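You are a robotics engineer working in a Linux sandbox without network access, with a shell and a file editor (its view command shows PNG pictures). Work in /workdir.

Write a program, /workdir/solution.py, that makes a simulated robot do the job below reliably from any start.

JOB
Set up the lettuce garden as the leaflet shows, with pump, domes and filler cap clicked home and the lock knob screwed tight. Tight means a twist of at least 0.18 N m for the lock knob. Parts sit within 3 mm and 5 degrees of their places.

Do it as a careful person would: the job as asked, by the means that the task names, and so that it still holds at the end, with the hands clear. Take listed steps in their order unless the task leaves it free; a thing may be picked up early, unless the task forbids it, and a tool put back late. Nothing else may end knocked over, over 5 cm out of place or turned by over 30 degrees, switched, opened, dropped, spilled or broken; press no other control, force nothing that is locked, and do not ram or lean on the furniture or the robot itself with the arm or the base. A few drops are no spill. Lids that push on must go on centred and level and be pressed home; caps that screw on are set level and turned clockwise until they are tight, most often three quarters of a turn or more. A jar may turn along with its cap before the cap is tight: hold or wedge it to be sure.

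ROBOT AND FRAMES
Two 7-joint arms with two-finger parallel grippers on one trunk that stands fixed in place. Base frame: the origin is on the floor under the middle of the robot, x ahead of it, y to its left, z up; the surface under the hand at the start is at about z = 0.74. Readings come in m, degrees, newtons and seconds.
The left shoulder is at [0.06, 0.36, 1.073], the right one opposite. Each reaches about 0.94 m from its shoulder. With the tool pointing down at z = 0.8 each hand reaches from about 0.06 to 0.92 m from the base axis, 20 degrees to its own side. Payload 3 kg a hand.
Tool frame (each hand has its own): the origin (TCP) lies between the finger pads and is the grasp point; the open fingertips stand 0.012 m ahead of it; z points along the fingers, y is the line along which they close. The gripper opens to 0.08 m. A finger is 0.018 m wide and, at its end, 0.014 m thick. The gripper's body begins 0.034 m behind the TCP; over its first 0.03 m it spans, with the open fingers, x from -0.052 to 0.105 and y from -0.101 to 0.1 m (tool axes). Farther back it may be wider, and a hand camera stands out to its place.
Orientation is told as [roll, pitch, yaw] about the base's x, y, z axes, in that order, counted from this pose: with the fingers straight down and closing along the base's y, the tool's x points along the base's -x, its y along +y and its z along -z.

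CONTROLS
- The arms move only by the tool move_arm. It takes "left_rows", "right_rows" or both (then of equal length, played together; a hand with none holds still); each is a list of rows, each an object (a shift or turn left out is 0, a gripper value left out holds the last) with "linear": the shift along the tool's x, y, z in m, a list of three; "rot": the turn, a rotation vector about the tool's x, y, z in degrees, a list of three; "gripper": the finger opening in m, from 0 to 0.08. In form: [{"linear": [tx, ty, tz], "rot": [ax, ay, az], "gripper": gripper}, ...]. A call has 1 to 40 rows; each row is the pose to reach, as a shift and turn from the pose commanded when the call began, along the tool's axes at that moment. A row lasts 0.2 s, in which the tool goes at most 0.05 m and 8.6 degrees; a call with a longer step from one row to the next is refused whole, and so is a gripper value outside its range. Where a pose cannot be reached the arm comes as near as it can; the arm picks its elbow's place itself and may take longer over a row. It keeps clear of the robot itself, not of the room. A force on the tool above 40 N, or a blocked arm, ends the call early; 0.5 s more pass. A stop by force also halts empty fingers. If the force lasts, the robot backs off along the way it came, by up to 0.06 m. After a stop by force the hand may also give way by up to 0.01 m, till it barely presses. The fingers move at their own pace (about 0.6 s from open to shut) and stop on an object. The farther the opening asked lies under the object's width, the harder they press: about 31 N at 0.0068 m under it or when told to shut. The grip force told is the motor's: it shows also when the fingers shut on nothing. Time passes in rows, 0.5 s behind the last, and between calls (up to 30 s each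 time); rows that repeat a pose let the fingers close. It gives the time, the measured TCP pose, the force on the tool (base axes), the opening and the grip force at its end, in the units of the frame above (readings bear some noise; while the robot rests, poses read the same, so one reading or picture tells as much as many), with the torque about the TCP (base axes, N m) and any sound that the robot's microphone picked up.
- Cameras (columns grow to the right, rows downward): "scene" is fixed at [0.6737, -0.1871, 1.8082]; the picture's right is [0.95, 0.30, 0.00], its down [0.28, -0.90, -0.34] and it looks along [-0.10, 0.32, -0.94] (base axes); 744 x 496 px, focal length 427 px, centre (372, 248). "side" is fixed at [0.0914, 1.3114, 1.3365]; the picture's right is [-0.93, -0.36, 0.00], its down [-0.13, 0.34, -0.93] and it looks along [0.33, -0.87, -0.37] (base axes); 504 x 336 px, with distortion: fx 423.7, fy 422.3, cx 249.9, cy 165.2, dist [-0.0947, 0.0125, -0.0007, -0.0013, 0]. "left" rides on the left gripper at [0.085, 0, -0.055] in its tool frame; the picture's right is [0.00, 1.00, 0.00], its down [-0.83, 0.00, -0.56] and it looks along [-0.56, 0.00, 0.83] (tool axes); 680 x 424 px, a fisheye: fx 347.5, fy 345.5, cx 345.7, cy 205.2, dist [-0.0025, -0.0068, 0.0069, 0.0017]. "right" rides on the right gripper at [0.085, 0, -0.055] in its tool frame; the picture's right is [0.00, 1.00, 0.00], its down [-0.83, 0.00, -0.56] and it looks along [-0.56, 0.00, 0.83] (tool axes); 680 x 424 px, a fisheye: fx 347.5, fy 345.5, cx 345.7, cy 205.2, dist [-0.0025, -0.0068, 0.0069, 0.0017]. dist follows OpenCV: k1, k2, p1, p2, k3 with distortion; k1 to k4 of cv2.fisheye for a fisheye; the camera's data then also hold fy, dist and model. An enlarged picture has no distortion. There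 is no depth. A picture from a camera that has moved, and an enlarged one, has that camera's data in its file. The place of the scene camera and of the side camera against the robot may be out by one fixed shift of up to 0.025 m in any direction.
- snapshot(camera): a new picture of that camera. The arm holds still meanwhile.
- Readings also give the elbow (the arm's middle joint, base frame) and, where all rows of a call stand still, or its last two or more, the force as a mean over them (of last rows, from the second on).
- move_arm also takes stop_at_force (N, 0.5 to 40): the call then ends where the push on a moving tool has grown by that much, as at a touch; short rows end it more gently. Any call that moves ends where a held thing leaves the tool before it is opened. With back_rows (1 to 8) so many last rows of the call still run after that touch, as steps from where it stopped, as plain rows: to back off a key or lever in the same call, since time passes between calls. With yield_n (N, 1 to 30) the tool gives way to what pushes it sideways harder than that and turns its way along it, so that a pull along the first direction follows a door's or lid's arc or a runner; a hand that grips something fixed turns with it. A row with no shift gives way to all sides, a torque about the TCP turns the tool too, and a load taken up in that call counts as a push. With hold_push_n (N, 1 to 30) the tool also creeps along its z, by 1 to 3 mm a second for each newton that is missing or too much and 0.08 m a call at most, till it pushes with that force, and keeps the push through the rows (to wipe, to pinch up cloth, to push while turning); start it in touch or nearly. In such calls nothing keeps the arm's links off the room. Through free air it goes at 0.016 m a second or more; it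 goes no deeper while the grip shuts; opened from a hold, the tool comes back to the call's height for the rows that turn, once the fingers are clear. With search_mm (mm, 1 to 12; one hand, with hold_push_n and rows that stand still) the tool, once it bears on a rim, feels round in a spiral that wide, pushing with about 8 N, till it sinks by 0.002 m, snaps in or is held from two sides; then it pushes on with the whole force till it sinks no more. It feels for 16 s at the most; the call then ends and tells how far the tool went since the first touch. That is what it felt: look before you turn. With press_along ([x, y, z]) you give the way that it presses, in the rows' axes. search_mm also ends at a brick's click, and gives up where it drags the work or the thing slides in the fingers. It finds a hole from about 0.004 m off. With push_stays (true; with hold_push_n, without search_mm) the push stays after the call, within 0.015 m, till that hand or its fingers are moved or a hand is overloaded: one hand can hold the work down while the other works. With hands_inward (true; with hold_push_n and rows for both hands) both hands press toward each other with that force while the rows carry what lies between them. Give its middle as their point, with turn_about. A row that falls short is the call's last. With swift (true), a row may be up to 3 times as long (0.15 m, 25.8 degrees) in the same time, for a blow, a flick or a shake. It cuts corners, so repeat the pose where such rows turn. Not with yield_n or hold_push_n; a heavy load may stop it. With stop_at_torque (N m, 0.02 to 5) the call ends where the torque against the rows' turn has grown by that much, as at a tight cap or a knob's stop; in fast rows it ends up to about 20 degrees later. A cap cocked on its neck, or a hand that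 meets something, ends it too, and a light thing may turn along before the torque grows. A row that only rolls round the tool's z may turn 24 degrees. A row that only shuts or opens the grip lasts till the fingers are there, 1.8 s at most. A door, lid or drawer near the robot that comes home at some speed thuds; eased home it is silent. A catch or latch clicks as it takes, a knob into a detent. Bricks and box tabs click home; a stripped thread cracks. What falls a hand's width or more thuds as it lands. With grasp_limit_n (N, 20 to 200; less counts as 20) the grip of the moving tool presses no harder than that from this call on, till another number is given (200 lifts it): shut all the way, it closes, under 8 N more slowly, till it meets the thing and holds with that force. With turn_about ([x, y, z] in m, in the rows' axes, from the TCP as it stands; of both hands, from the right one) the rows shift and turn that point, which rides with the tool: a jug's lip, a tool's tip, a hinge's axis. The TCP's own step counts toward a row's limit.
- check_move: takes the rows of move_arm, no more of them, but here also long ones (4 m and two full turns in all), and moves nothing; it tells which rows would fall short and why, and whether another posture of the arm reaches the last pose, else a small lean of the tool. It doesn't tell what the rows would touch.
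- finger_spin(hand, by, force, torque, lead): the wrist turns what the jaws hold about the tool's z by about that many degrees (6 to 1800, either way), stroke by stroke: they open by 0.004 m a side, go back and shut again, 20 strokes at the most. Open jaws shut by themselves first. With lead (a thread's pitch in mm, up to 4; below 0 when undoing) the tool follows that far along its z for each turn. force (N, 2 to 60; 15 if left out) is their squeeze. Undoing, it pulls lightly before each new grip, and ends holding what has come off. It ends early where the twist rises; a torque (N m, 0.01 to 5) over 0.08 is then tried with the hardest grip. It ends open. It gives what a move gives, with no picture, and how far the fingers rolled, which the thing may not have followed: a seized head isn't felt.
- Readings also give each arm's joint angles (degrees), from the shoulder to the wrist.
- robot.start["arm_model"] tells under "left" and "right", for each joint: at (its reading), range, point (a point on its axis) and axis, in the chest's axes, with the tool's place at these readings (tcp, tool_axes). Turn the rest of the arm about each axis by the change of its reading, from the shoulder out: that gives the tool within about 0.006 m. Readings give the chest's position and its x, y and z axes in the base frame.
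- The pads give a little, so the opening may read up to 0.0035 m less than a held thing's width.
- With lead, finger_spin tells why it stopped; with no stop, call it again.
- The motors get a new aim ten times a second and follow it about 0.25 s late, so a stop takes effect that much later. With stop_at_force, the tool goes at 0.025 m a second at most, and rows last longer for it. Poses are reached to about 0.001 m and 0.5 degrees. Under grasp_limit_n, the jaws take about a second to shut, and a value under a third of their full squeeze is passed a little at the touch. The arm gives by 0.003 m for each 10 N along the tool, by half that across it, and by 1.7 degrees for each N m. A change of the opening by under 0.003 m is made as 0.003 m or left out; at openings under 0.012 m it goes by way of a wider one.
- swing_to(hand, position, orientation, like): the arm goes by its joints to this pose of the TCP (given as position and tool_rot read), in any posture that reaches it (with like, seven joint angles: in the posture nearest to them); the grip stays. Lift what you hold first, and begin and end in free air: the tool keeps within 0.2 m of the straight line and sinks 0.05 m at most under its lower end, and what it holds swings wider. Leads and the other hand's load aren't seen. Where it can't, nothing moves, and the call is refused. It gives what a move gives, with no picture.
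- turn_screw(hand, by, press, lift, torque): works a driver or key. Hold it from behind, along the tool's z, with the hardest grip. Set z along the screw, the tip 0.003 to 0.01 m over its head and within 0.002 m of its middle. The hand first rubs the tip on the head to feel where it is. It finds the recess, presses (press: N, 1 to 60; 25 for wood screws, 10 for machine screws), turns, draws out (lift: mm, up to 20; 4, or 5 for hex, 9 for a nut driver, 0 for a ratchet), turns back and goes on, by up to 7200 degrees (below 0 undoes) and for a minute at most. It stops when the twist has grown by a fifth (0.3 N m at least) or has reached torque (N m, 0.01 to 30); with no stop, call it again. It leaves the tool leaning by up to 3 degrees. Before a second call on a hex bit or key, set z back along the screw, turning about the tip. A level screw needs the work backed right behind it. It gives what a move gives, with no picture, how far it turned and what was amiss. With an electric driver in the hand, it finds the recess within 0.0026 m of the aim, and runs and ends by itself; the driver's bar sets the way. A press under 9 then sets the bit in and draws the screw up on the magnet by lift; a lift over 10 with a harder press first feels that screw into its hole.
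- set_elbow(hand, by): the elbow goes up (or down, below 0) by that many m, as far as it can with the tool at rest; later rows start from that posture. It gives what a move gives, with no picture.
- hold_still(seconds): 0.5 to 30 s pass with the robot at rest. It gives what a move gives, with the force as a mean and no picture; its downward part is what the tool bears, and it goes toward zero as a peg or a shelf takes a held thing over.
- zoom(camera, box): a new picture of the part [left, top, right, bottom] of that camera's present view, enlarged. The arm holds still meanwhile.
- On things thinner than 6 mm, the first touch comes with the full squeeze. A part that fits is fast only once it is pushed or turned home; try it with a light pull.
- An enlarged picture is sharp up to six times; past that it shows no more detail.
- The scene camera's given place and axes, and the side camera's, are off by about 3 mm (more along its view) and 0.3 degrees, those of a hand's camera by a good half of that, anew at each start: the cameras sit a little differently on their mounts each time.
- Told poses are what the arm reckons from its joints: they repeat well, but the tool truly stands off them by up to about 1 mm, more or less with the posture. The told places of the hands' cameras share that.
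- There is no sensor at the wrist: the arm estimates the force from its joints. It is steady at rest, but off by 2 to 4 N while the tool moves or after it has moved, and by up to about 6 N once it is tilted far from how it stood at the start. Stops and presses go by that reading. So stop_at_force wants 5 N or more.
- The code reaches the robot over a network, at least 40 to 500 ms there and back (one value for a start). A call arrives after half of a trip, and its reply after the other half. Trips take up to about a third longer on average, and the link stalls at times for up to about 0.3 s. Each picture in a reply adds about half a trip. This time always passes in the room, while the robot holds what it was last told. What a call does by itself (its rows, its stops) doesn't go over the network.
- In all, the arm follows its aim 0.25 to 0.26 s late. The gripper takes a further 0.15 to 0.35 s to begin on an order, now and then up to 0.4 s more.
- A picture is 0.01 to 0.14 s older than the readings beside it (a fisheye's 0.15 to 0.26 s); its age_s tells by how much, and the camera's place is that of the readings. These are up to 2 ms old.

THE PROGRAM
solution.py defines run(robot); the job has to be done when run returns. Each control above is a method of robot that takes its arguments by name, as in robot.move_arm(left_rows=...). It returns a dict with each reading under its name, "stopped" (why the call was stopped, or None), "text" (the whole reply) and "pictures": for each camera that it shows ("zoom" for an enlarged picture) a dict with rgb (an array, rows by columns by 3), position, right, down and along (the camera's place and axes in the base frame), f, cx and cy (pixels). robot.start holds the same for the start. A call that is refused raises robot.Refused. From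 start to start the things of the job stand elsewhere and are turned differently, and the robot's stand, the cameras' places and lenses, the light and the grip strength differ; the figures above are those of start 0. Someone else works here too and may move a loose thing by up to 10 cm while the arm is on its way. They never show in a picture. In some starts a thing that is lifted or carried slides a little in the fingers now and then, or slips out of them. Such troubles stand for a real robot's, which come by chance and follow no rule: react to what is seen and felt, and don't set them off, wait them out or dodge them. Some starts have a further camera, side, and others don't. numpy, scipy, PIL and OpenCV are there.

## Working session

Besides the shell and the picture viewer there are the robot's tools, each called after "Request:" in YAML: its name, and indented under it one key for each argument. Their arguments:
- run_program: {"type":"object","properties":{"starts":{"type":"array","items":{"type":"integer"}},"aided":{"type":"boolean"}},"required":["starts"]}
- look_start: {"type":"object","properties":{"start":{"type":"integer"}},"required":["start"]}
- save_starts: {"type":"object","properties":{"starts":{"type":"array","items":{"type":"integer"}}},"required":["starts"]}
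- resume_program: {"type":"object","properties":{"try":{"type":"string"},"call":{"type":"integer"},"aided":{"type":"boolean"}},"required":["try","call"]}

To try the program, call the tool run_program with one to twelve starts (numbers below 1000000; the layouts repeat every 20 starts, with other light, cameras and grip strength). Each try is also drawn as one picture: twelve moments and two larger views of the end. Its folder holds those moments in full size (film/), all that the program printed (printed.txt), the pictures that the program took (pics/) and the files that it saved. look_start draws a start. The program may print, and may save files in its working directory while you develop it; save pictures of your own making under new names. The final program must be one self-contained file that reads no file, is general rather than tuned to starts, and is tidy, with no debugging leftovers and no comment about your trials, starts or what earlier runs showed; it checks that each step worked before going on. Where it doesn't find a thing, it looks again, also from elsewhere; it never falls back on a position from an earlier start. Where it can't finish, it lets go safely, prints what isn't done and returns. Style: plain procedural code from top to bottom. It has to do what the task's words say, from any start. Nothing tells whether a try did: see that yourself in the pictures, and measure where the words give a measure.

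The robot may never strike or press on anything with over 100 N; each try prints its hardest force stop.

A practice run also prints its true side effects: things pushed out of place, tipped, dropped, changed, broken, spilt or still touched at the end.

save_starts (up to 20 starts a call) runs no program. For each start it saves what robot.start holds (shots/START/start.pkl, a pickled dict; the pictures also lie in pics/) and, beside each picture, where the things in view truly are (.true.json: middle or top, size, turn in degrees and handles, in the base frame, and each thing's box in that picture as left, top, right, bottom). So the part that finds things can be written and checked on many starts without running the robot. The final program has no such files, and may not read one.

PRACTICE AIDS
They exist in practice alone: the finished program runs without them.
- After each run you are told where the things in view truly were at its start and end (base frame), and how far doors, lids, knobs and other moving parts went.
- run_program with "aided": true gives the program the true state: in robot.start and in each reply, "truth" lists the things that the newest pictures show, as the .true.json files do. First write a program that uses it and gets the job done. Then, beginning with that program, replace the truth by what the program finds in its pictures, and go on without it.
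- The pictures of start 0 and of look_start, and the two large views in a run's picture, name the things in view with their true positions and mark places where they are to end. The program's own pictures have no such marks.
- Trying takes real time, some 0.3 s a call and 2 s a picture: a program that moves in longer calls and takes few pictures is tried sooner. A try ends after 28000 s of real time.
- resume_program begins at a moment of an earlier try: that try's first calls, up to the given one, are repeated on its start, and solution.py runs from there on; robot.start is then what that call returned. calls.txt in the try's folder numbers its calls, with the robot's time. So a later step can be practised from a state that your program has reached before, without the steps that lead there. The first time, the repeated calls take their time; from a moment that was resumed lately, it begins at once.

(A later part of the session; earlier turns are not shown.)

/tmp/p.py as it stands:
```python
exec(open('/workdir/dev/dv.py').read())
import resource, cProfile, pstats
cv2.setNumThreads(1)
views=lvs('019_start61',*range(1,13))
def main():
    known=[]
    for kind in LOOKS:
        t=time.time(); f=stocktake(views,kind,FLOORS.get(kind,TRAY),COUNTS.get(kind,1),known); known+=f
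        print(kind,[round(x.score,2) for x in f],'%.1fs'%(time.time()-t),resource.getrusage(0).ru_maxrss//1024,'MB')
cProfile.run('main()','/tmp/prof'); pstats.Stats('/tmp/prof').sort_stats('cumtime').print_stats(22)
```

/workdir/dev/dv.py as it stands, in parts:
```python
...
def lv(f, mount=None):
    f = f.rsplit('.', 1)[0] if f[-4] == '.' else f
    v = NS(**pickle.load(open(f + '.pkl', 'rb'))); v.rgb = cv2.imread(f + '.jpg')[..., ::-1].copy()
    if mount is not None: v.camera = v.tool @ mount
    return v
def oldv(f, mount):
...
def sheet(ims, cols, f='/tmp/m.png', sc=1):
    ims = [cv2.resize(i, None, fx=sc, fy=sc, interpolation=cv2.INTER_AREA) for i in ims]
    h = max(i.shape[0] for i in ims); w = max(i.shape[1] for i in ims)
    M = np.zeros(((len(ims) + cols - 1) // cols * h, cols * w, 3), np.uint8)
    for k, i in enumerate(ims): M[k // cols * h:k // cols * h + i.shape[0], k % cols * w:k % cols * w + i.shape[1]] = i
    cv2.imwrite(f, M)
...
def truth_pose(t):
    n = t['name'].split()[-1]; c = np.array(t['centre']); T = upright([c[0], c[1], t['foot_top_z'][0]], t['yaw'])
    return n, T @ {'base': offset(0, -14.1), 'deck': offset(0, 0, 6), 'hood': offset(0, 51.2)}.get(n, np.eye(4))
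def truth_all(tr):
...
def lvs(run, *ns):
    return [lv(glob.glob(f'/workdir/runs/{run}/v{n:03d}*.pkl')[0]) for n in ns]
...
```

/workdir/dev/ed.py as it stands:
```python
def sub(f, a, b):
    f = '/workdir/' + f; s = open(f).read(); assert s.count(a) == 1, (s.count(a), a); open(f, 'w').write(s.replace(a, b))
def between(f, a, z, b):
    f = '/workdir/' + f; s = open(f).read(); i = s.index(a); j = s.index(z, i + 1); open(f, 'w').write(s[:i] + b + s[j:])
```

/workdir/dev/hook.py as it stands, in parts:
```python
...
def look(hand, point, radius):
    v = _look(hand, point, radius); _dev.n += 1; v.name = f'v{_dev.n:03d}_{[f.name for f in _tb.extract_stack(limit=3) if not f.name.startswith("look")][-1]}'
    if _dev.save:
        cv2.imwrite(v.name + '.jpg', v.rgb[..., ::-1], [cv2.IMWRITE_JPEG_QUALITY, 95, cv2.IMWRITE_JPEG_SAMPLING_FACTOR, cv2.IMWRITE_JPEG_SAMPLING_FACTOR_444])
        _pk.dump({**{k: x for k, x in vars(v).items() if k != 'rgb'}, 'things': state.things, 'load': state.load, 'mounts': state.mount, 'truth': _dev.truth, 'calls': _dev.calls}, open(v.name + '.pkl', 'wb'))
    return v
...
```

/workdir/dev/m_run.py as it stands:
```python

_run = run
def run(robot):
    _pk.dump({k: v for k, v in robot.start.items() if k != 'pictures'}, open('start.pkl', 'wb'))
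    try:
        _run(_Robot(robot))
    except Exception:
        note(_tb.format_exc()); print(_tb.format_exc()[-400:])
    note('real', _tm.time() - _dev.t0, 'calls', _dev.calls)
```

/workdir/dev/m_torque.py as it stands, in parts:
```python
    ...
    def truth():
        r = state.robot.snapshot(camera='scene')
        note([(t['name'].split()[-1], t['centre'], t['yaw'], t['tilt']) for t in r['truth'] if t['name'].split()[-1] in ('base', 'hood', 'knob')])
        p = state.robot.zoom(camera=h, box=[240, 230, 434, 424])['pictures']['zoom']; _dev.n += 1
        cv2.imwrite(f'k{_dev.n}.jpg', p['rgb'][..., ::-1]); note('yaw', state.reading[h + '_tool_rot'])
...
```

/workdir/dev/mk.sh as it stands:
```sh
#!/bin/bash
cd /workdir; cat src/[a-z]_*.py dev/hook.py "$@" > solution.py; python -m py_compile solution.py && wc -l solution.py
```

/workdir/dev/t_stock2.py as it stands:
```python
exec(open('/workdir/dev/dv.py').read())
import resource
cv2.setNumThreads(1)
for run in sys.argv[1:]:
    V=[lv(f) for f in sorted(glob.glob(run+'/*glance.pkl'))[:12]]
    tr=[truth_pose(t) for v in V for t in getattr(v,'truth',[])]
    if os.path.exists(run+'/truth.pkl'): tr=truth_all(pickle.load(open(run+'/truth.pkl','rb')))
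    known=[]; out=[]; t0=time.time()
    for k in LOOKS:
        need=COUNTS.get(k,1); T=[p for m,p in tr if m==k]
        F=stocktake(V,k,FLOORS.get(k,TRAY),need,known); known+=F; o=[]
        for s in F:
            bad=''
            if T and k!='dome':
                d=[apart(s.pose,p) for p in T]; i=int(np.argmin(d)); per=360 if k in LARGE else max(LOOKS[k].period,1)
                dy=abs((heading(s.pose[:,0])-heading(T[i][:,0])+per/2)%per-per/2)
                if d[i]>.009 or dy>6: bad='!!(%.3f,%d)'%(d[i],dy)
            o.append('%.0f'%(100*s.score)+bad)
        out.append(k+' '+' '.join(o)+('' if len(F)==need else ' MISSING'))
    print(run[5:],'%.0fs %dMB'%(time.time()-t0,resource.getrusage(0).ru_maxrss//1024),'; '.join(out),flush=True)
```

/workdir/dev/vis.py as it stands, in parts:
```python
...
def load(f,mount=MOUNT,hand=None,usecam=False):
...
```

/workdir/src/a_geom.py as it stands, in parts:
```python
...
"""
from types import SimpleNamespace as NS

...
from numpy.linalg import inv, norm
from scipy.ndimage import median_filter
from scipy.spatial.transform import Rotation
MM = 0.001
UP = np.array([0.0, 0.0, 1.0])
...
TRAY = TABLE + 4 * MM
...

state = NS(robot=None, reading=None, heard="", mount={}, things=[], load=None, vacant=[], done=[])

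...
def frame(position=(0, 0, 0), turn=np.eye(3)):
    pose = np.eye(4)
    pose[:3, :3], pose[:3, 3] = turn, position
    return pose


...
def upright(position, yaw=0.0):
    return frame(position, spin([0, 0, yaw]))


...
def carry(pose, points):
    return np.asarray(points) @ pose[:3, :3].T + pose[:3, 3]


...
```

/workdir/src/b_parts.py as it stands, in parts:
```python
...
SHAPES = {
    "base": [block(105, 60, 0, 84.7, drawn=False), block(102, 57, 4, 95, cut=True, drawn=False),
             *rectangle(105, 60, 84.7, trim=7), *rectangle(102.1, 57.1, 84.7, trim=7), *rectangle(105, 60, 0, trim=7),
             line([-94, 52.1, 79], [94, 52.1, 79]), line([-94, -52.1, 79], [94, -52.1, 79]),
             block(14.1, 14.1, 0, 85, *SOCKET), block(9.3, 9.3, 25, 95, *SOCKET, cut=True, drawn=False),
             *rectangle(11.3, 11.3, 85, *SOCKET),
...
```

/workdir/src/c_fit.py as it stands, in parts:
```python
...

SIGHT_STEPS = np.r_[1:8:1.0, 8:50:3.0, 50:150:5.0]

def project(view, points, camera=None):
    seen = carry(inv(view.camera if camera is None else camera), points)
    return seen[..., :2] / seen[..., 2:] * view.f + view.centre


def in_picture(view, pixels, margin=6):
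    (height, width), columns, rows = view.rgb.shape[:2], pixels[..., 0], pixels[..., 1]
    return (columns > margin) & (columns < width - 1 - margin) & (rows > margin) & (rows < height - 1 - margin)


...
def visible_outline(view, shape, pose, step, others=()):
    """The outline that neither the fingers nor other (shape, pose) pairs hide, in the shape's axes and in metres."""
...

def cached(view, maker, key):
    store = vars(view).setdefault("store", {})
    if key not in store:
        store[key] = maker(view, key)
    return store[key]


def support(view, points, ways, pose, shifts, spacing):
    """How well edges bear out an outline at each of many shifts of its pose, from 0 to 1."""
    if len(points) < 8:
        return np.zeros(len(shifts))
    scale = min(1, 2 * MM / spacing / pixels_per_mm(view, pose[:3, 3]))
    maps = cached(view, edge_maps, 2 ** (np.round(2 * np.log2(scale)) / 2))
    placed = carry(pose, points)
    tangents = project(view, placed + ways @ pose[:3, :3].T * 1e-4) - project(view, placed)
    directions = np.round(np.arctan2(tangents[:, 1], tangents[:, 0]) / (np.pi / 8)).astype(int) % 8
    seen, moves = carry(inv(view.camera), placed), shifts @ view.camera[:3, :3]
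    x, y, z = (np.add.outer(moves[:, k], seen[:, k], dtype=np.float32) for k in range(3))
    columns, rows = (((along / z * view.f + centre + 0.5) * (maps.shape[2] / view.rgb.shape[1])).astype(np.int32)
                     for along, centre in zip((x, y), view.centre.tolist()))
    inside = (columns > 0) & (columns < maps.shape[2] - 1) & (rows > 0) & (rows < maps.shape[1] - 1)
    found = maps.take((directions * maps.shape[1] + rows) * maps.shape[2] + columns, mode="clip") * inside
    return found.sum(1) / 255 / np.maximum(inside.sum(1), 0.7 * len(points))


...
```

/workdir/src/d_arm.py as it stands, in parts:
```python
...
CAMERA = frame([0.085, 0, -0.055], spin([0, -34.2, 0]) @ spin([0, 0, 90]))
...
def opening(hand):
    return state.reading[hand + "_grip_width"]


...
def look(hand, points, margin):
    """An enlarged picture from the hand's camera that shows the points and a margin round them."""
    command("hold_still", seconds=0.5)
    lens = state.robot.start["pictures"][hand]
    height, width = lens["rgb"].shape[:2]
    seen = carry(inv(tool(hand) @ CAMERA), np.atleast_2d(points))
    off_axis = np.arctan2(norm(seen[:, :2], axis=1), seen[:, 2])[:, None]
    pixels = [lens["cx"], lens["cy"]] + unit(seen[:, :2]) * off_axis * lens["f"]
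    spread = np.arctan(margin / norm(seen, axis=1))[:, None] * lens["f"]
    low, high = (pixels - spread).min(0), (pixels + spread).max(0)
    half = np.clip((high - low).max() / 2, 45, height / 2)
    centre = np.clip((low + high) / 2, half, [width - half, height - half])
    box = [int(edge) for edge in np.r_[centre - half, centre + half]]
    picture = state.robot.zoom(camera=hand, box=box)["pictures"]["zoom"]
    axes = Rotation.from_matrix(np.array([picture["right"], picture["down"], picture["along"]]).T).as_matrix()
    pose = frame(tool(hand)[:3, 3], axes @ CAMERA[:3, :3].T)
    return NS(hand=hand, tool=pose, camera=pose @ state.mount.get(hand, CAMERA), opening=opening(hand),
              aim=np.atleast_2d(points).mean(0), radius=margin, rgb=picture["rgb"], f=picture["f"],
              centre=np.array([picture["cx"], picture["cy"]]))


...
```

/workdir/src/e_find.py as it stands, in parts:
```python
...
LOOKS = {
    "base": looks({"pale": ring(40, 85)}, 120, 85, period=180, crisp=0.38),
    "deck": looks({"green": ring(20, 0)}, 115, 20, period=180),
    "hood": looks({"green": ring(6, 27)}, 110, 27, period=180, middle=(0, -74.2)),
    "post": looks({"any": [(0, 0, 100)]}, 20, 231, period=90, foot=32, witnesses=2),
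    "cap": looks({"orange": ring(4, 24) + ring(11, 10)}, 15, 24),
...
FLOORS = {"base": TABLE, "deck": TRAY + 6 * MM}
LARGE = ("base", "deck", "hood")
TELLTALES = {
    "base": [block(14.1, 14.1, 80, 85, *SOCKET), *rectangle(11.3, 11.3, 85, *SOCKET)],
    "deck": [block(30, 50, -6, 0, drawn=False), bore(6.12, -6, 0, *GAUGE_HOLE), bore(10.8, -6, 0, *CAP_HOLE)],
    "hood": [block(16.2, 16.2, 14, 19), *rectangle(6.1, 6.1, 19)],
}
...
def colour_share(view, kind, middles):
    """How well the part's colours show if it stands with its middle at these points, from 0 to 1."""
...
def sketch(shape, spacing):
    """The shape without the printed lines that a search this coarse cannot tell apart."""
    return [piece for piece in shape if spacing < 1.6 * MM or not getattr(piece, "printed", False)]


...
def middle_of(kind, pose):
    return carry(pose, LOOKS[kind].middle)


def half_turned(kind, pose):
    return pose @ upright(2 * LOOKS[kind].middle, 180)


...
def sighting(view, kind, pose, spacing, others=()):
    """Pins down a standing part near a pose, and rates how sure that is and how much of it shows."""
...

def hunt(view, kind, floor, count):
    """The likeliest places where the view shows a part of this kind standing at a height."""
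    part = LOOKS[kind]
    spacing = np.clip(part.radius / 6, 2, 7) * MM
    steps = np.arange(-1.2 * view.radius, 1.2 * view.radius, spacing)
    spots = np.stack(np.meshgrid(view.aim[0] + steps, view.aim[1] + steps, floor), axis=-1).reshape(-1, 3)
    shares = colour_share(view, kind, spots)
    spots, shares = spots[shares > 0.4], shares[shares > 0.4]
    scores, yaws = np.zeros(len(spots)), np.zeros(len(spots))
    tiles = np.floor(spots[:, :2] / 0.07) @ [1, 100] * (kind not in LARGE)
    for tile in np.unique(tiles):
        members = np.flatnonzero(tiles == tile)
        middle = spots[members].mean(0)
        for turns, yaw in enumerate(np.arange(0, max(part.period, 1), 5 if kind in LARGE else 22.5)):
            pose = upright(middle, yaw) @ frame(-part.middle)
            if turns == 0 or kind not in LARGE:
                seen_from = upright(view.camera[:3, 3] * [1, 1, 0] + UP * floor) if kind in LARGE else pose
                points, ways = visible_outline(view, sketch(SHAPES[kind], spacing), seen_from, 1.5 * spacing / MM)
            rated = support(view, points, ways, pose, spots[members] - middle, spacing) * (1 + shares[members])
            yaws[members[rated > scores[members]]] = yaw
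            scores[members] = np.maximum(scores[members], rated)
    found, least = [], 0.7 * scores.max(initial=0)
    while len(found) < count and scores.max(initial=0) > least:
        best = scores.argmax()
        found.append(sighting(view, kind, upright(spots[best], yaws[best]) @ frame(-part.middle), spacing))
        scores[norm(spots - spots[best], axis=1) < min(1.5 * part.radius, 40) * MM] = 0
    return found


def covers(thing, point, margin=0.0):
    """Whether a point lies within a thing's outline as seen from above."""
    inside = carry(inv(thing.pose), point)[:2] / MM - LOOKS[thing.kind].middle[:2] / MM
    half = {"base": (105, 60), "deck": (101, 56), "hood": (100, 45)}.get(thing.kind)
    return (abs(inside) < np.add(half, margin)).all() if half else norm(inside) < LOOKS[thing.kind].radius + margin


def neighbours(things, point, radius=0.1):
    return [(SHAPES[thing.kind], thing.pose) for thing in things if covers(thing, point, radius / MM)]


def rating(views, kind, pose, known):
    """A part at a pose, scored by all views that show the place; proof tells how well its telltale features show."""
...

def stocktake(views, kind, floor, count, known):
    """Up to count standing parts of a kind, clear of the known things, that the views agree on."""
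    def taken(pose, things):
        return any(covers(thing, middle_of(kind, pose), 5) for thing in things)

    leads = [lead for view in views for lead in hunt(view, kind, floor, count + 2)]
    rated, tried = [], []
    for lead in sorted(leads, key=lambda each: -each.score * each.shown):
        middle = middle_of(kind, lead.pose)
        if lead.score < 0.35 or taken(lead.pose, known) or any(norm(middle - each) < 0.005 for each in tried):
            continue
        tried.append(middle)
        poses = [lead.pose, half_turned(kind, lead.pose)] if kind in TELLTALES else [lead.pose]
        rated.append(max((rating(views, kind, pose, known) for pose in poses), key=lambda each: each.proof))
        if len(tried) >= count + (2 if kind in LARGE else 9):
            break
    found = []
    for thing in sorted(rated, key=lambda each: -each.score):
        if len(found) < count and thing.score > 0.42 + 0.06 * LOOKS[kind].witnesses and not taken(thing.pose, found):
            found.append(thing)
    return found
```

View /tmp/m.png

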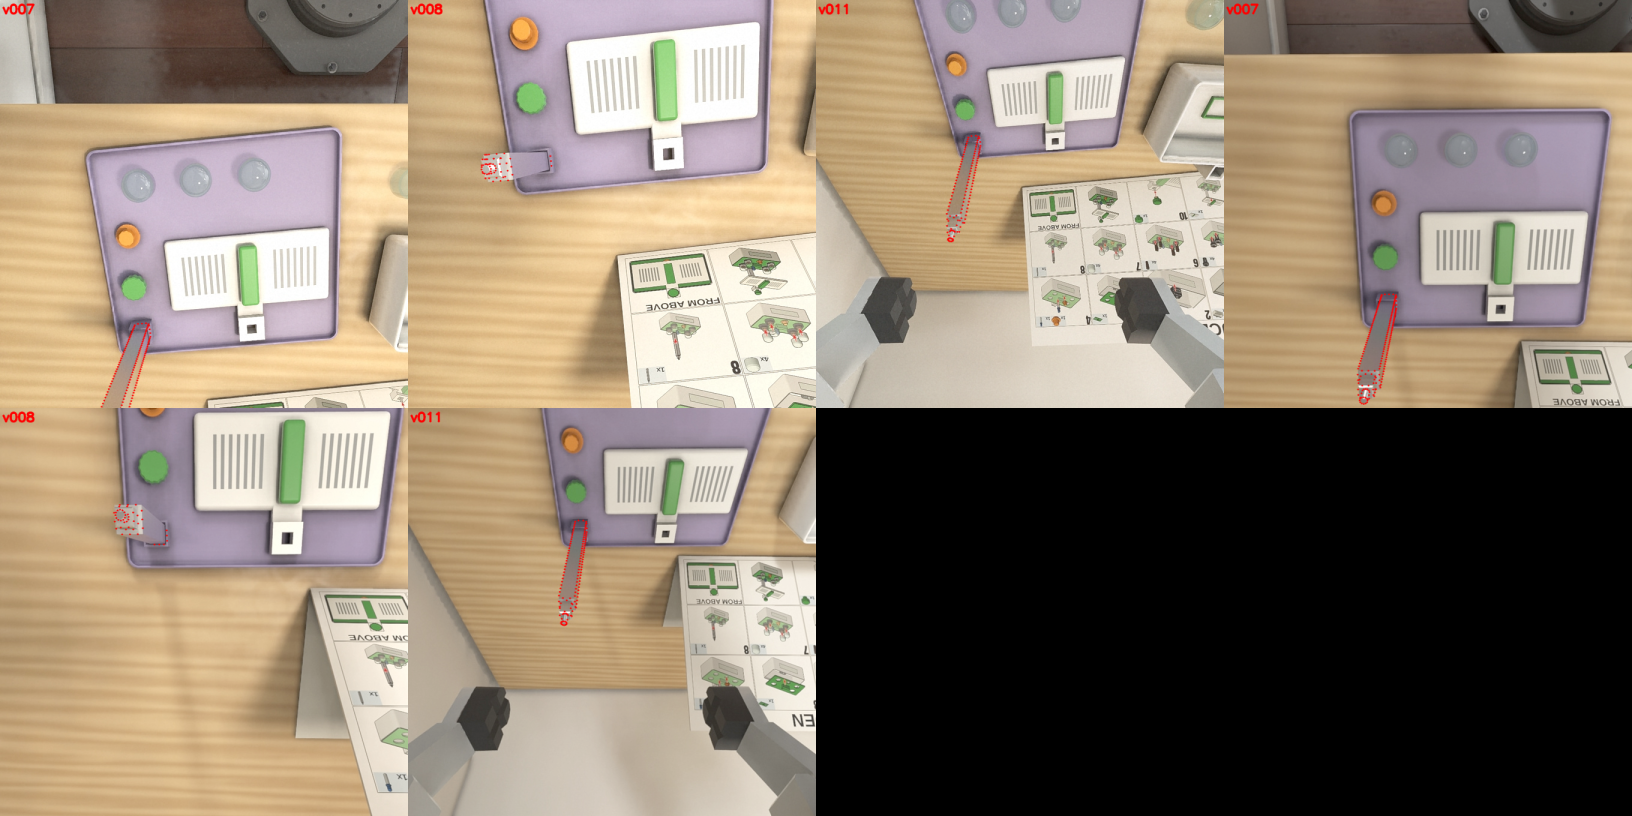

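```bash
cd /workdir; cp -r src dev/src_019; python - <<'E'
exec(open('/workdir/dev/ed.py').read())
sub('src/a_geom.py', 'import median_filter', 'import maximum_filter, median_filter')
between('src/e_find.py', 'def hunt(', 'def covers', '''def scan(view, kind, spots, spacing):
    """How well a view bears out a standing part with its middle at each of the spots, and at which yaw."""
    part, shape = LOOKS[kind], sketch(SHAPES[kind], spacing)
    shares, scores, yaws = colour_share(view, kind, spots), np.zeros(len(spots)), np.zeros(len(spots))
    tiles = np.floor(spots[:, :2] / 0.07) @ [1, 100] * (kind not in LARGE)
    for tile in np.unique(tiles[shares > 0.4]):
        members = np.flatnonzero((tiles == tile) & (shares > 0.4))
        middle = spots[members].mean(0)
        for turns, yaw in enumerate(np.arange(0, max(part.period, 1), 5 if kind in LARGE else 22.5)):
            pose = upright(middle, yaw) @ frame(-part.middle)
            if turns == 0 or kind not in LARGE:
                seen_from = upright([*view.camera[:2, 3], middle[2]]) if kind in LARGE else pose
                points, ways = visible_outline(view, shape, seen_from, 1.5 * spacing / MM)
            rated = support(view, points, ways, pose, spots[members] - middle, spacing) * (1 + shares[members])
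            yaws[members[rated > scores[members]]] = yaw
            scores[members] = np.maximum(scores[members], rated)
    return scores, yaws


def hunt(views, kind, floor, count, known):
    """The likeliest poses of a part that stands at a height, clear of the known things. All views vote."""
    part = LOOKS[kind]
    spacing = np.clip(part.radius / 6, 2, 7) * MM
    bounds = np.array([view.aim[:2] + side * 1.2 * view.radius for view in views for side in (-1, 1)])
    spots = np.stack(np.meshgrid(*map(np.arange, bounds.min(0), bounds.max(0), [spacing] * 2), floor), axis=-1)[:, :, 0]
    votes, voters, best, yaws, witness = np.zeros((5, *spots.shape[:2]))
    for index, view in enumerate(views):
        seen = norm(spots - view.aim, axis=-1) < 1.6 * view.radius
        seen[seen] = in_picture(view, project(view, spots[seen] + UP * min(part.top, 100) * MM), 15)
        scores, turns = np.zeros((2, *seen.shape))
        scores[seen], turns[seen] = scan(view, kind, spots[seen], spacing)
        votes, voters = votes + maximum_filter(scores, 3) * seen, voters + seen
        yaws[scores > best], witness[scores > best], best = turns[scores > best], index, np.maximum(scores, best)
    votes = votes / np.maximum(voters + 0.3, part.witnesses) + 0.1 * best
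    for thing in known:
        votes[covers(thing, spots)] = 0
    leads = []
    while len(leads) < count and votes.max() > 0.2:
        peak = np.unravel_index(votes.argmax(), votes.shape)
        pose = upright(spots[peak], yaws[peak]) @ frame(-part.middle)
        leads.append(sighting(views[int(witness[peak])], kind, pose, spacing).pose)
        votes[norm(spots - spots[peak], axis=-1) < min(1.5 * part.radius, 40) * MM] = 0
    return leads


''')
between('src/e_find.py', 'def covers', 'def neighbours', '''def covers(thing, points, margin=0.0):
    """Whether points lie within a thing's outline as seen from above."""
    inside = (carry(inv(thing.pose), points) - LOOKS[thing.kind].middle)[..., :2] / MM
    half = {"base": (105, 60), "deck": (101, 56), "hood": (100, 45)}.get(thing.kind)
    if half:
        return (abs(inside) < np.add(half, margin)).all(-1)
    return norm(inside, axis=-1) < LOOKS[thing.kind].radius + margin


''')
s=open('/workdir/src/e_find.py').read()
s=s[:s.index('def stocktake')]+'''def stocktake(views, kind, floor, count, known):
    """Up to count standing parts of a kind, clear of the known things, that the views agree on."""
    rated, found = [], []
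    for pose in hunt(views, kind, floor, count + (2 if kind in LARGE else 7), known):
        poses = [pose, half_turned(kind, pose)] if kind in TELLTALES else [pose]
        rated.append(max((rating(views, kind, each, known) for each in poses), key=lambda each: each.proof))
    for thing in sorted(rated, key=lambda each: -each.score):
        taken = any(covers(other, middle_of(kind, thing.pose), 5) for other in known + found)
        if len(found) < count and thing.score > 0.42 + 0.06 * LOOKS[kind].witnesses and not taken:
            found.append(thing)
    return found
'''
open('/workdir/src/e_find.py','w').write(s)
E
cat > dev/t_all.sh <<'E'
cd /workdir; export OMP_NUM_THREADS=1; (python dev/t_stock2.py runs/019_start6[1-4] runs/018_start60 runs/015_start4[0237] runs/015_start52 > /tmp/s1 2>&1 &  python dev/t_stock2.py runs/019_start6[5-7] runs/019_start78 runs/015_start5[46789] > /tmp/s2 2>&1; wait); cat /tmp/s1 /tmp/s2
E
bash dev/t_all.sh
```

```text
019_start61 41s 430MB base 77; deck 86; hood 95; post 70; cap 77; gauge 55; knob 77; pump 62; basket 78 66 64 58; plug 79 78 71 70; dome 78 74 73 70
019_start62 42s 430MB base 76; deck 93; hood 95; post 75; cap 81; gauge 68; knob 80; pump 83; basket 83 83 81 80; plug 69 69 67 61; dome 76 74 72 67
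019_start63 44s 433MB base 70; deck 85; hood 96; post 69; cap 84; gauge 66; knob 81; pump 74; basket 74 74 72 72; plug 71 70 67 66; dome 75 73 71 71
019_start64 41s 437MB base 64; deck 90; hood 95; post  MISSING; cap 86; gauge 65; knob 78; pump 81; basket 77 74 72 71; plug 74 62 60 55; dome 82 79 71 67
018_start60 38s 437MB base 76; deck 91; hood 96; post 68; cap 86; gauge 69; knob 81; pump 84; basket 81 80 77 69; plug 70 61 61 59; dome 77 71 69 61
015_start40 38s 444MB base 73; deck 92; hood 94; post 70; cap 82; gauge 72; knob 78; pump 83; basket 84 84 83 74; plug 75 67 66 65; dome 79 78 73 69
015_start42 39s 444MB base 71; deck 89; hood 93; post 68; cap 82; gauge 66; knob 85; pump 86; basket 74 74 68 66; plug 72 71 69 59; dome 77 77 76 73
015_start43 43s 446MB base 74; deck 87; hood 96; post  MISSING; cap 84; gauge 71; knob 84; pump 77; basket 80 79 78 77; plug 77 75 71 68; dome 62 61 55 47
015_start47 44s 463MB base 67; deck 82; hood 90; post 73; cap 79; gauge 55; knob 74; pump 75; basket 75 74 74 71; plug 83 82 81 75; dome 73 71 68 65
015_start52 42s 463MB base 68; deck 84; hood 90; post 70; cap 75; gauge 68; knob 73; pump 72; basket 79 76 72 72; plug 82 77 76 75; dome 72 71 69 58
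019_start65 45s 423MB base 60; deck 94; hood 93; post 67; cap 92; gauge 73; knob 78; pump 89; basket 87 84 84 81; plug 80 55 52 43; dome 87 71 70 64
019_start66 41s 433MB base 80; deck 93; hood 96; post 62; cap 85; gauge 68; knob 83; pump 86; basket 84 82 81 79; plug 73 73 66 60; dome 67 64 64 64
019_start67 43s 436MB base 76; deck 86; hood 95; post 71; cap 85; gauge 67; knob 77; pump 77; basket 78 77 77 77; plug 76 74 73 71; dome 71 68 67 64
019_start78 40s 451MB base 79; deck 94; hood 92; post 71; cap 81; gauge 75; knob 81; pump 79; basket 80 76 73 66; plug 79 76 68 60; dome 75 73 71 69
015_start54 41s 451MB base 60; deck 79; hood 93; post 65; cap 70; gauge 70; knob 84; pump 75; basket 74 72 70 69; plug 73 71 68 65; dome 74 67 62 59
015_start56 42s 451MB base 76; deck 88; hood 96; post 70; cap 82; gauge 67; knob 73; pump 81; basket 74 72 71 71; plug 75 69 63 56; dome 73 71 68 63
015_start57 39s 451MB base 82; deck 94; hood 96; post 77; cap 84; gauge 67; knob 77; pump 84; basket 83 80 79 71; plug 80 69 68 66; dome 77 75 75 69
015_start58 40s 451MB base 76; deck 93; hood 95; post 69; cap 84; gauge 74; knob 83; pump 82; basket 83 83 81 73; plug 77 71 64 59; dome 84 74 72 67
015_start59 42s 452MB base 73; deck 83; hood 96; post 67; cap 89; gauge 70; knob 85; pump 72; basket 77 76 75 74; plug 69 68 68 65; dome 81 79 62 62
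```

```bash
cd /workdir; cat > /tmp/a.py <<'E'
exec(open('/workdir/dev/dv.py').read())
import inspect as I
src=open('/workdir/src/e_find.py').read()
i=src.index('def hunt'); j=src.index('def covers')
exec(src[i:j].replace('    leads = []\n','    state.V=votes.copy(); state.S=spots; state.N=voters\n    leads = []\n'))
ims=[]
for run in ('019_start64','015_start43','019_start65'):
    V=lvs(run,*range(1,13))
    tr=[truth_pose(t) for v in V for t in v.truth] if run[2]=='9' else truth_all(pickle.load(open('runs/'+run+'/truth.pkl','rb')))
    p=[q for n,q in tr if n=='post'][0]
    known=[NS(kind=n,pose=q) for n,q in tr if n in LARGE]
    L=hunt(V,'post',TRAY,8,known)
    near=norm(state.S-p[:3,3],axis=-1)<.008
    print(run,p[:3,3].round(3).tolist(),state.V[near].max(),state.V.max(),state.N[near].max(),[(l[:2,3].round(3).tolist(),round(rating(V,'post',l,known).score,2)) for l in L])
    im=cv2.applyColorMap(np.clip(state.V*200,0,255).astype(np.uint8),cv2.COLORMAP_JET); r,c=np.argwhere(near).mean(0).astype(int); cv2.circle(im,(int(c),int(r)),12,(255,255,255),1); ims.append(im)
sheet(ims,3,sc=1.3)
E
OMP_NUM_THREADS=1 python /tmp/a.py | sed 's/np.float64//g'
```

```text
019_start64 [0.637, -0.41, 0.744] 0.8485511601214927 1.116269773609927 3.0 [([0.41, 0.302], (0.17)), ([0.409, 0.327], (0.28)), ([0.519, 0.424], (0.43)), ([0.557, 0.442], (0.24)), ([0.428, 0.299], (0.28)), ([0.39, -0.216], (0.15)), ([0.485, 0.425], (0.4)), ([0.459, 0.177], (0.25))]
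015_start43 [0.73, -0.448, 0.744] 0.737904536894391 0.8880696659284755 2.0 [([0.575, 0.445], (0.27)), ([0.514, 0.425], (0.38)), ([0.52, 0.162], (0.42)), ([0.628, 0.424], (0.25)), ([0.573, 0.159], (0.28)), ([0.693, 0.432], (0.19)), ([0.555, 0.254], (0.21)), ([0.612, 0.159], (0.25))]
019_start65 [0.597, -0.379, 0.744] 0.8578707024384422 1.044718408644802 3.0 [([0.478, 0.171], (0.31)), ([0.376, -0.215], (0.16)), ([0.381, 0.303], (0.11)), ([0.439, 0.435], (0.19)), ([0.594, -0.38], (0.67)), ([0.521, 0.175], (0.4)), ([0.443, 0.393], (0.17)), ([0.506, 0.469], (0.22))]
```

View /tmp/m.png

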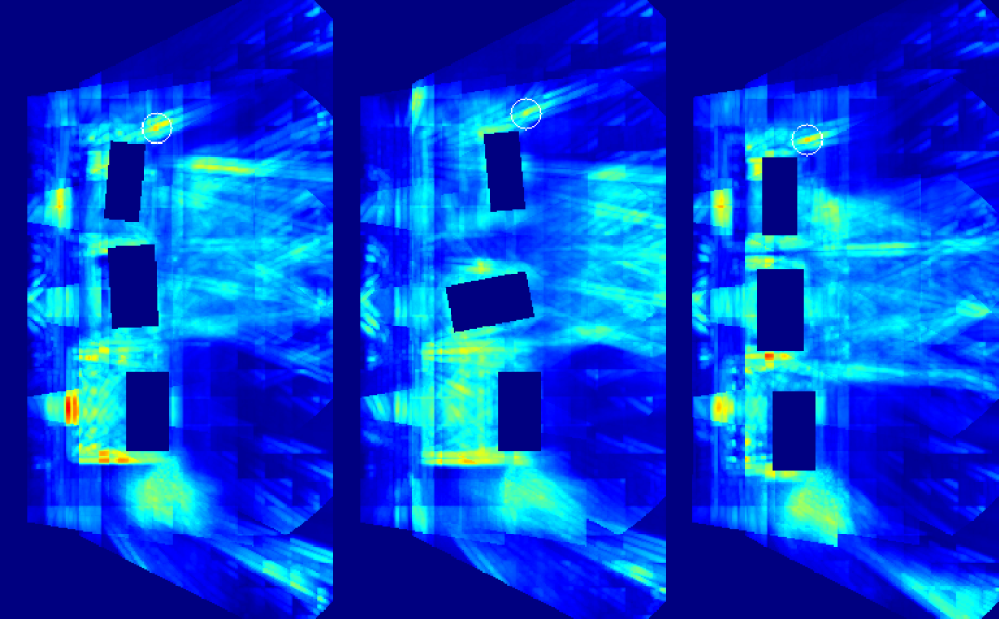

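```bash
cd /workdir; python - <<'E'
exec(open('/workdir/dev/ed.py').read())
sub('src/e_find.py', 'def hunt(views, kind, floor, count, known):\n    """The likeliest poses of a part that stands at a height, clear of the known things. All views vote."""',
 'def hunt(views, kind, floor, known):\n    """Yields the likeliest poses of a part that stands at a height, clear of the known things. All views vote."""')
sub('src/e_find.py', '''    for thing in known:
        votes[covers(thing, spots)] = 0
    leads = []
    while len(leads) < count and votes.max() > 0.2:
''', '''    votes -= 0.9 * median_filter(votes, 11)
    for thing in known:
        votes[covers(thing, spots)] = 0
    while votes.max() > 0.1:
''')
sub('src/e_find.py', '''        leads.append(sighting(views[int(witness[peak])], kind, pose, spacing).pose)
''', '''        yield sighting(views[int(witness[peak])], kind, pose, spacing).pose
''')
sub('src/e_find.py', "    return leads\n", "")
sub('src/e_find.py', "    for pose in hunt(views, kind, floor, count + (2 if kind in LARGE else 7), known):", "    for pose in islice(hunt(views, kind, floor, known), 5 if kind in LARGE else 25):")
sub('src/e_find.py', '''key=lambda each: each.proof))
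''', '''key=lambda each: each.proof))
        if sum(each.score > 0.6 for each in rated[:-1]) >= count:
            break
''')
sub('src/a_geom.py', 'from types', 'from itertools import islice\nfrom types')
sub('dev/t_stock2.py', "F=stocktake(V,k,FLOORS.get(k,TRAY),need,known)", "R.clear(); F=stocktake(V,k,FLOORS.get(k,TRAY),need,known)")
sub('dev/t_stock2.py', "for run in sys", "R=[]; _r=rating\ndef rating(*a):\n    R.append(_r(*a)); return R[-1]\nfor run in sys")
sub('dev/t_stock2.py', "out.append(k+' '+' '.join(o)+", "rest=[r.score for r in R if not any(covers(f,middle_of(k,r.pose),5) for f in F)]; rank=max([i for i,r in enumerate(R) for f in F if f is r],default=0)//(1+(k in LARGE))+1\n        out.append(k+' '+' '.join(o)+(' #%d'%rank if rank>need else '')+(' (x%.0f)'%(100*max(rest)) if max(rest,default=0)>.4 else '')+")
E
bash dev/t_all.sh
```

```text
019_start61 36s 424MB base 77; deck 86; hood 95; post 70; cap 77; gauge 57; knob 77; pump 62 #2; basket 78 66 64 58; plug 79 78 71 70; dome 78 74 73 70
019_start62 36s 433MB base 76; deck 93; hood 95; post 75 #10; cap 81; gauge 68; knob 80; pump 83; basket 83 83 81 80 #5; plug 69 69 67 62 #6; dome 76 74 72 67
019_start63 36s 433MB base 70; deck 85; hood 96; post 69; cap 84; gauge 66; knob 81; pump 73; basket 74 74 72 72; plug 71 70 67 66; dome 75 73 71 71
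019_start64 38s 433MB base 63 #4; deck 90; hood 95; post 65 #12; cap 86; gauge 65; knob 78; pump 81; basket 78 74 71 71; plug 72 62 56 55; dome 82 79 71 67
018_start60 35s 433MB base 76; deck 91; hood 96; post 68 #4; cap 86; gauge 70; knob 81; pump 84; basket 81 80 77 71 #5; plug 70 62 62 59; dome 77 71 69 61
015_start40 35s 438MB base 72; deck 92; hood 94; post 70 #8; cap 82; gauge 72; knob 78; pump 84; basket 84 84 83 74; plug 75 67 66 65; dome 79 78 73 69
015_start42 36s 471MB base 71; deck 89; hood 93; post 68 #9; cap 82; gauge 66; knob 85; pump 86; basket 74 74 68 65 #6; plug 74 72 69 59; dome 77 77 76 73
015_start43 39s 471MB base 73; deck 87; hood 96; post 63 #3 (x44); cap 85; gauge 71; knob 84; pump 77; basket 80 79 78 77; plug 77 75 71 68; dome 62 61 56 47 #9
015_start47 37s 471MB base 67 #3; deck 82; hood 90; post 73; cap 79; gauge 55; knob 74; pump 75; basket 75 74 74 71; plug 83 82 81 75; dome 73 71 68 65
015_start52 35s 471MB base  MISSING; deck 84 #2; hood 90; post 73; cap 76; gauge 68; knob 73; pump 70; basket 79 76 72 71; plug 82 77 76 73; dome 72 71 69 58
019_start65 38s 423MB base  MISSING; deck 94; hood 95 #2; post 67 #3; cap 92; gauge 70; knob 78; pump 89; basket 87 84 84 81; plug 80 55 52 43; dome 87 71 70 64 #5
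019_start66 37s 436MB base 79; deck 93 #2; hood 96; post 62; cap 85; gauge 66; knob 83; pump 86; basket 84 82 81 78; plug 73 73 66 60; dome 67 64 64 64 #5
019_start67 35s 436MB base 76 #2; deck 86; hood 95; post 71; cap 84; gauge 64; knob 78; pump 77; basket 78 77 77 77; plug 76 75 73 71; dome 71 69 67 64 #5 (x44)
019_start78 36s 436MB base 79 #2; deck 93; hood 93; post 70 #4; cap 81; gauge 75; knob 81; pump 79; basket 80 76 73 66; plug 79 76 64 60; dome 75 73 71 69
015_start54 35s 470MB base 60; deck 79; hood 94; post 65 #2; cap 70; gauge 70; knob 84; pump 74; basket 74 71 70 69; plug 73 71 68 65; dome 74 67 62 59 #5
015_start56 39s 470MB base 77; deck 88; hood 96; post 70 #7 (x41); cap 82; gauge 67; knob 72; pump 81; basket 74 72 72 71 (x48); plug 75 69 63 56; dome 73 71 68 62
015_start57 33s 470MB base 82; deck 94; hood 96; post 77 #5; cap 84; gauge 66; knob 77; pump 84; basket 83 80 79 71; plug 80 69 68 66; dome 77 75 75 69
015_start58 35s 470MB base 76; deck 93; hood 95; post 66 #4; cap 84; gauge 74; knob 83; pump 82 #2; basket 83 83 81 73 #5; plug 77 71 64 59; dome 84 74 72 67 #6
015_start59 37s 470MB base 73; deck 83; hood 96 #2; post 67; cap 89; gauge 70; knob 86; pump 73 #2; basket 77 76 75 74; plug 69 69 68 65; dome 81 79 62 62 #13
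```

```bash
cd /workdir; python - <<'E'
exec(open('/workdir/dev/ed.py').read())
sub('src/e_find.py', '''    votes -= 0.9 * median_filter(votes, 11)
''', '''    if part.witnesses:
        votes -= 0.9 * median_filter(votes, 11)
''')
sub('src/e_find.py', "5 if kind in LARGE else 25)", "6 if kind in LARGE else 40 if LOOKS[kind].witnesses else 20)")
E
bash dev/t_all.sh | sed -E 's/; (cap|gauge|knob) [0-9]+//g'; dev/mk.sh dev/m_run.py
```

```text
019_start61 36s 429MB base 77; deck 86; hood 95; post 70; pump 62 #3; basket 78 66 64 58; plug 79 78 71 70; dome 78 74 73 70 #5
019_start62 36s 430MB base 76 #2; deck 93; hood 95; post 75 #10; pump 83; basket 83 83 81 80; plug 69 69 67 61; dome 76 74 72 67 #5
019_start63 36s 430MB base 70; deck 85; hood 96; post 69; pump 73; basket 74 74 72 72; plug 71 70 67 66; dome 75 73 71 71 #5
019_start64 39s 433MB base 64; deck 90; hood 95; post 65 #12; pump 81; basket 78 74 72 71; plug 74 62 60 55; dome 82 79 71 67 #5
018_start60 35s 439MB base 76; deck 91; hood 96; post 68 #4; pump 84; basket 81 80 77 70; plug 70 61 61 59; dome 77 71 69 61 #5
015_start40 37s 439MB base 72; deck 92; hood 94; post 70 #8; pump 84; basket 84 84 83 74; plug 75 67 66 65; dome 79 78 73 69
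015_start42 35s 463MB base 71; deck 89; hood 93; post 68 #9; pump 86; basket 74 74 68 65 (x48); plug 72 71 69 59; dome 77 77 76 73 #5
015_start43 38s 463MB base 73; deck 87; hood 96; post 63 #3 (x44); pump 77; basket 80 79 78 77; plug 76 75 71 68; dome 62 61 55 47 #6 (x42)
015_start47 38s 463MB base 67; deck 82; hood 90; post 73; pump 75; basket 75 74 74 71; plug 83 82 81 75; dome 73 71 68 65
015_start52 37s 463MB base 68; deck 84; hood 90; post 73; pump 72; basket 79 76 72 72; plug 82 77 76 75; dome 72 71 69 58
019_start65 40s 418MB base 60; deck 94; hood 93; post 67 #3; pump 89; basket 87 84 84 81; plug 80 55 52 43; dome 87 71 70 64 #5
019_start66 38s 427MB base 80 #2; deck 93; hood 96; post 62; pump 86; basket 84 82 81 79; plug 73 73 66 60; dome 67 64 64 63 #6
019_start67 36s 428MB base 76; deck 86; hood 95; post 71 #2; pump 77; basket 78 77 77 77; plug 76 74 73 71; dome 71 68 67 64 #5 (x44)
019_start78 36s 446MB base 79; deck 94; hood 92; post 70 #4; pump 79 (x41); basket 80 76 73 66; plug 79 76 64 60; dome 75 73 71 69 #5
015_start54 37s 446MB base 60; deck 79; hood 93; post 65 #2; pump 75; basket 74 71 71 69; plug 73 71 68 65; dome 74 67 62 59 #5 (x43)
015_start56 39s 464MB base 76; deck 88; hood 96; post 70 #7 (x41); pump 81; basket 74 72 72 71 (x54); plug 75 69 63 56; dome 73 71 68 63 #5
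015_start57 33s 464MB base 82; deck 94; hood 96; post 77 #5; pump 84; basket 83 80 79 71; plug 80 69 68 66; dome 77 75 75 69 #5
015_start58 34s 464MB base 76; deck 93; hood 95; post 66 #4; pump 82; basket 83 83 81 73; plug 77 71 64 59; dome 84 74 72 67 #5
015_start59 36s 476MB base 73 #2; deck 83; hood 96; post 67; pump 72; basket 77 76 75 74; plug 69 68 68 65; dome 81 79 62 62 #6
1393 solution.py
```

```bash
cd /workdir; python - <<'E'
exec(open('/workdir/dev/ed.py').read())
between('src/c_fit.py', 'def cached(', 'def support', '''def cached(view, maker, key):
    """maker(view, key), kept while it is among the last few that were asked for."""
    entry = state.cache.pop((view.number, key), None)
    state.cache[view.number, key] = entry = maker(view, key) if entry is None else entry
    while sum(each.nbytes for each in state.cache.values()) > CACHE_BYTES:
        del state.cache[next(iter(state.cache))]
    return entry


''')
sub('src/c_fit.py', 'SIGHT_STEPS =', 'CACHE_BYTES = 60e6\nSIGHT_STEPS =')
sub('src/a_geom.py', 'mount={}, things', 'mount={}, pictures=0, cache={}, things')
sub('src/d_arm.py', '    return NS(hand=hand, tool=pose, camera=pose @ state.mount.get(hand, CAMERA), opening=opening(hand),\n',
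  '    state.pictures += 1\n    return NS(number=state.pictures, tool=pose, camera=pose @ state.mount.get(hand, CAMERA), opening=opening(hand),\n')
sub('dev/dv.py', "    if mount is not None: v.camera = v.tool @ mount\n", "    v.number = f\n    if mount is not None: v.camera = v.tool @ mount\n")
sub('dev/hook.py', "'things': state.things,", "'hand': hand, 'things': state.things,")
E
grep -n "view.hand\|\.hand\b" src/c_fit.py src/e_find.py src/g_look.py; OMP_NUM_THREADS=1 python /tmp/p.py 2>&1 | head -14; dev/mk.sh dev/m_run.py
```

```text
src/g_look.py:54:    return state.load if state.load and state.load.hand == hand else None
10/10
82/82
101/101
base 1 3.2s 214/233 0
deck 1 1.6s 227/247 0
hood 1 3.0s 206/262 0
post 1 10.4s 235/277 0
cap 1 2.1s 235/287 0
gauge 1 2.1s 253/296 0
knob 1 1.6s 245/296 0
pump 1 8.3s 242/296 0
basket 4 5.0s 242/296 0
plug 4 3.4s 248/296 0
dome 4 3.9s 250/296 0
1397 solution.py
```

```bash
cd /workdir; python - <<'E'
exec(open('/workdir/dev/ed.py').read())
sub('src/c_fit.py', 'CACHE_BYTES = 60e6', 'CACHE_BYTES = 45e6')
sub('src/e_find.py', 'np.zeros((5, *spots.shape[:2]))', 'np.zeros((5, *spots.shape[:2]), np.float32)')
sub('src/e_find.py', 'np.zeros((2, *seen.shape))', 'np.zeros((2, *seen.shape), np.float32)')
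sub('src/e_find.py', '''    bounds = np.array([view.aim[:2] + side * 1.2 * view.radius for view in views for side in (-1, 1)])
    spots = np.stack(np.meshgrid(*map(np.arange, bounds.min(0), bounds.max(0), [spacing] * 2), floor), axis=-1)[:, :, 0]
''', '''    bounds = np.array([view.aim[:2] + side * min(1.2 * view.radius, 0.26) for view in views for side in (-1, 1)])
    lines = map(np.arange, bounds.min(0), bounds.max(0), [spacing] * 2)
    spots = np.stack(np.meshgrid(*lines, floor), axis=-1, dtype=np.float32)[:, :, 0]
''')
E
OMP_NUM_THREADS=1 python /tmp/p.py 2>&1 | head -14 | tail -11 | tr '\n' ';'; dev/mk.sh dev/m_run.py
```

```text
base 1 3.7s 197/235 0;deck 1 1.8s 199/235 0;hood 1 3.6s 190/241 0;post 1 8.8s 201/243 0;cap 1 1.9s 199/250 0;gauge 1 2.1s 208/260 0;knob 1 1.7s 199/260 0;pump 1 9.5s 204/261 0;basket 4 7.5s 204/261 0;plug 4 3.9s 205/261 0;dome 4 4.6s 200/261 0;1398 solution.py
```

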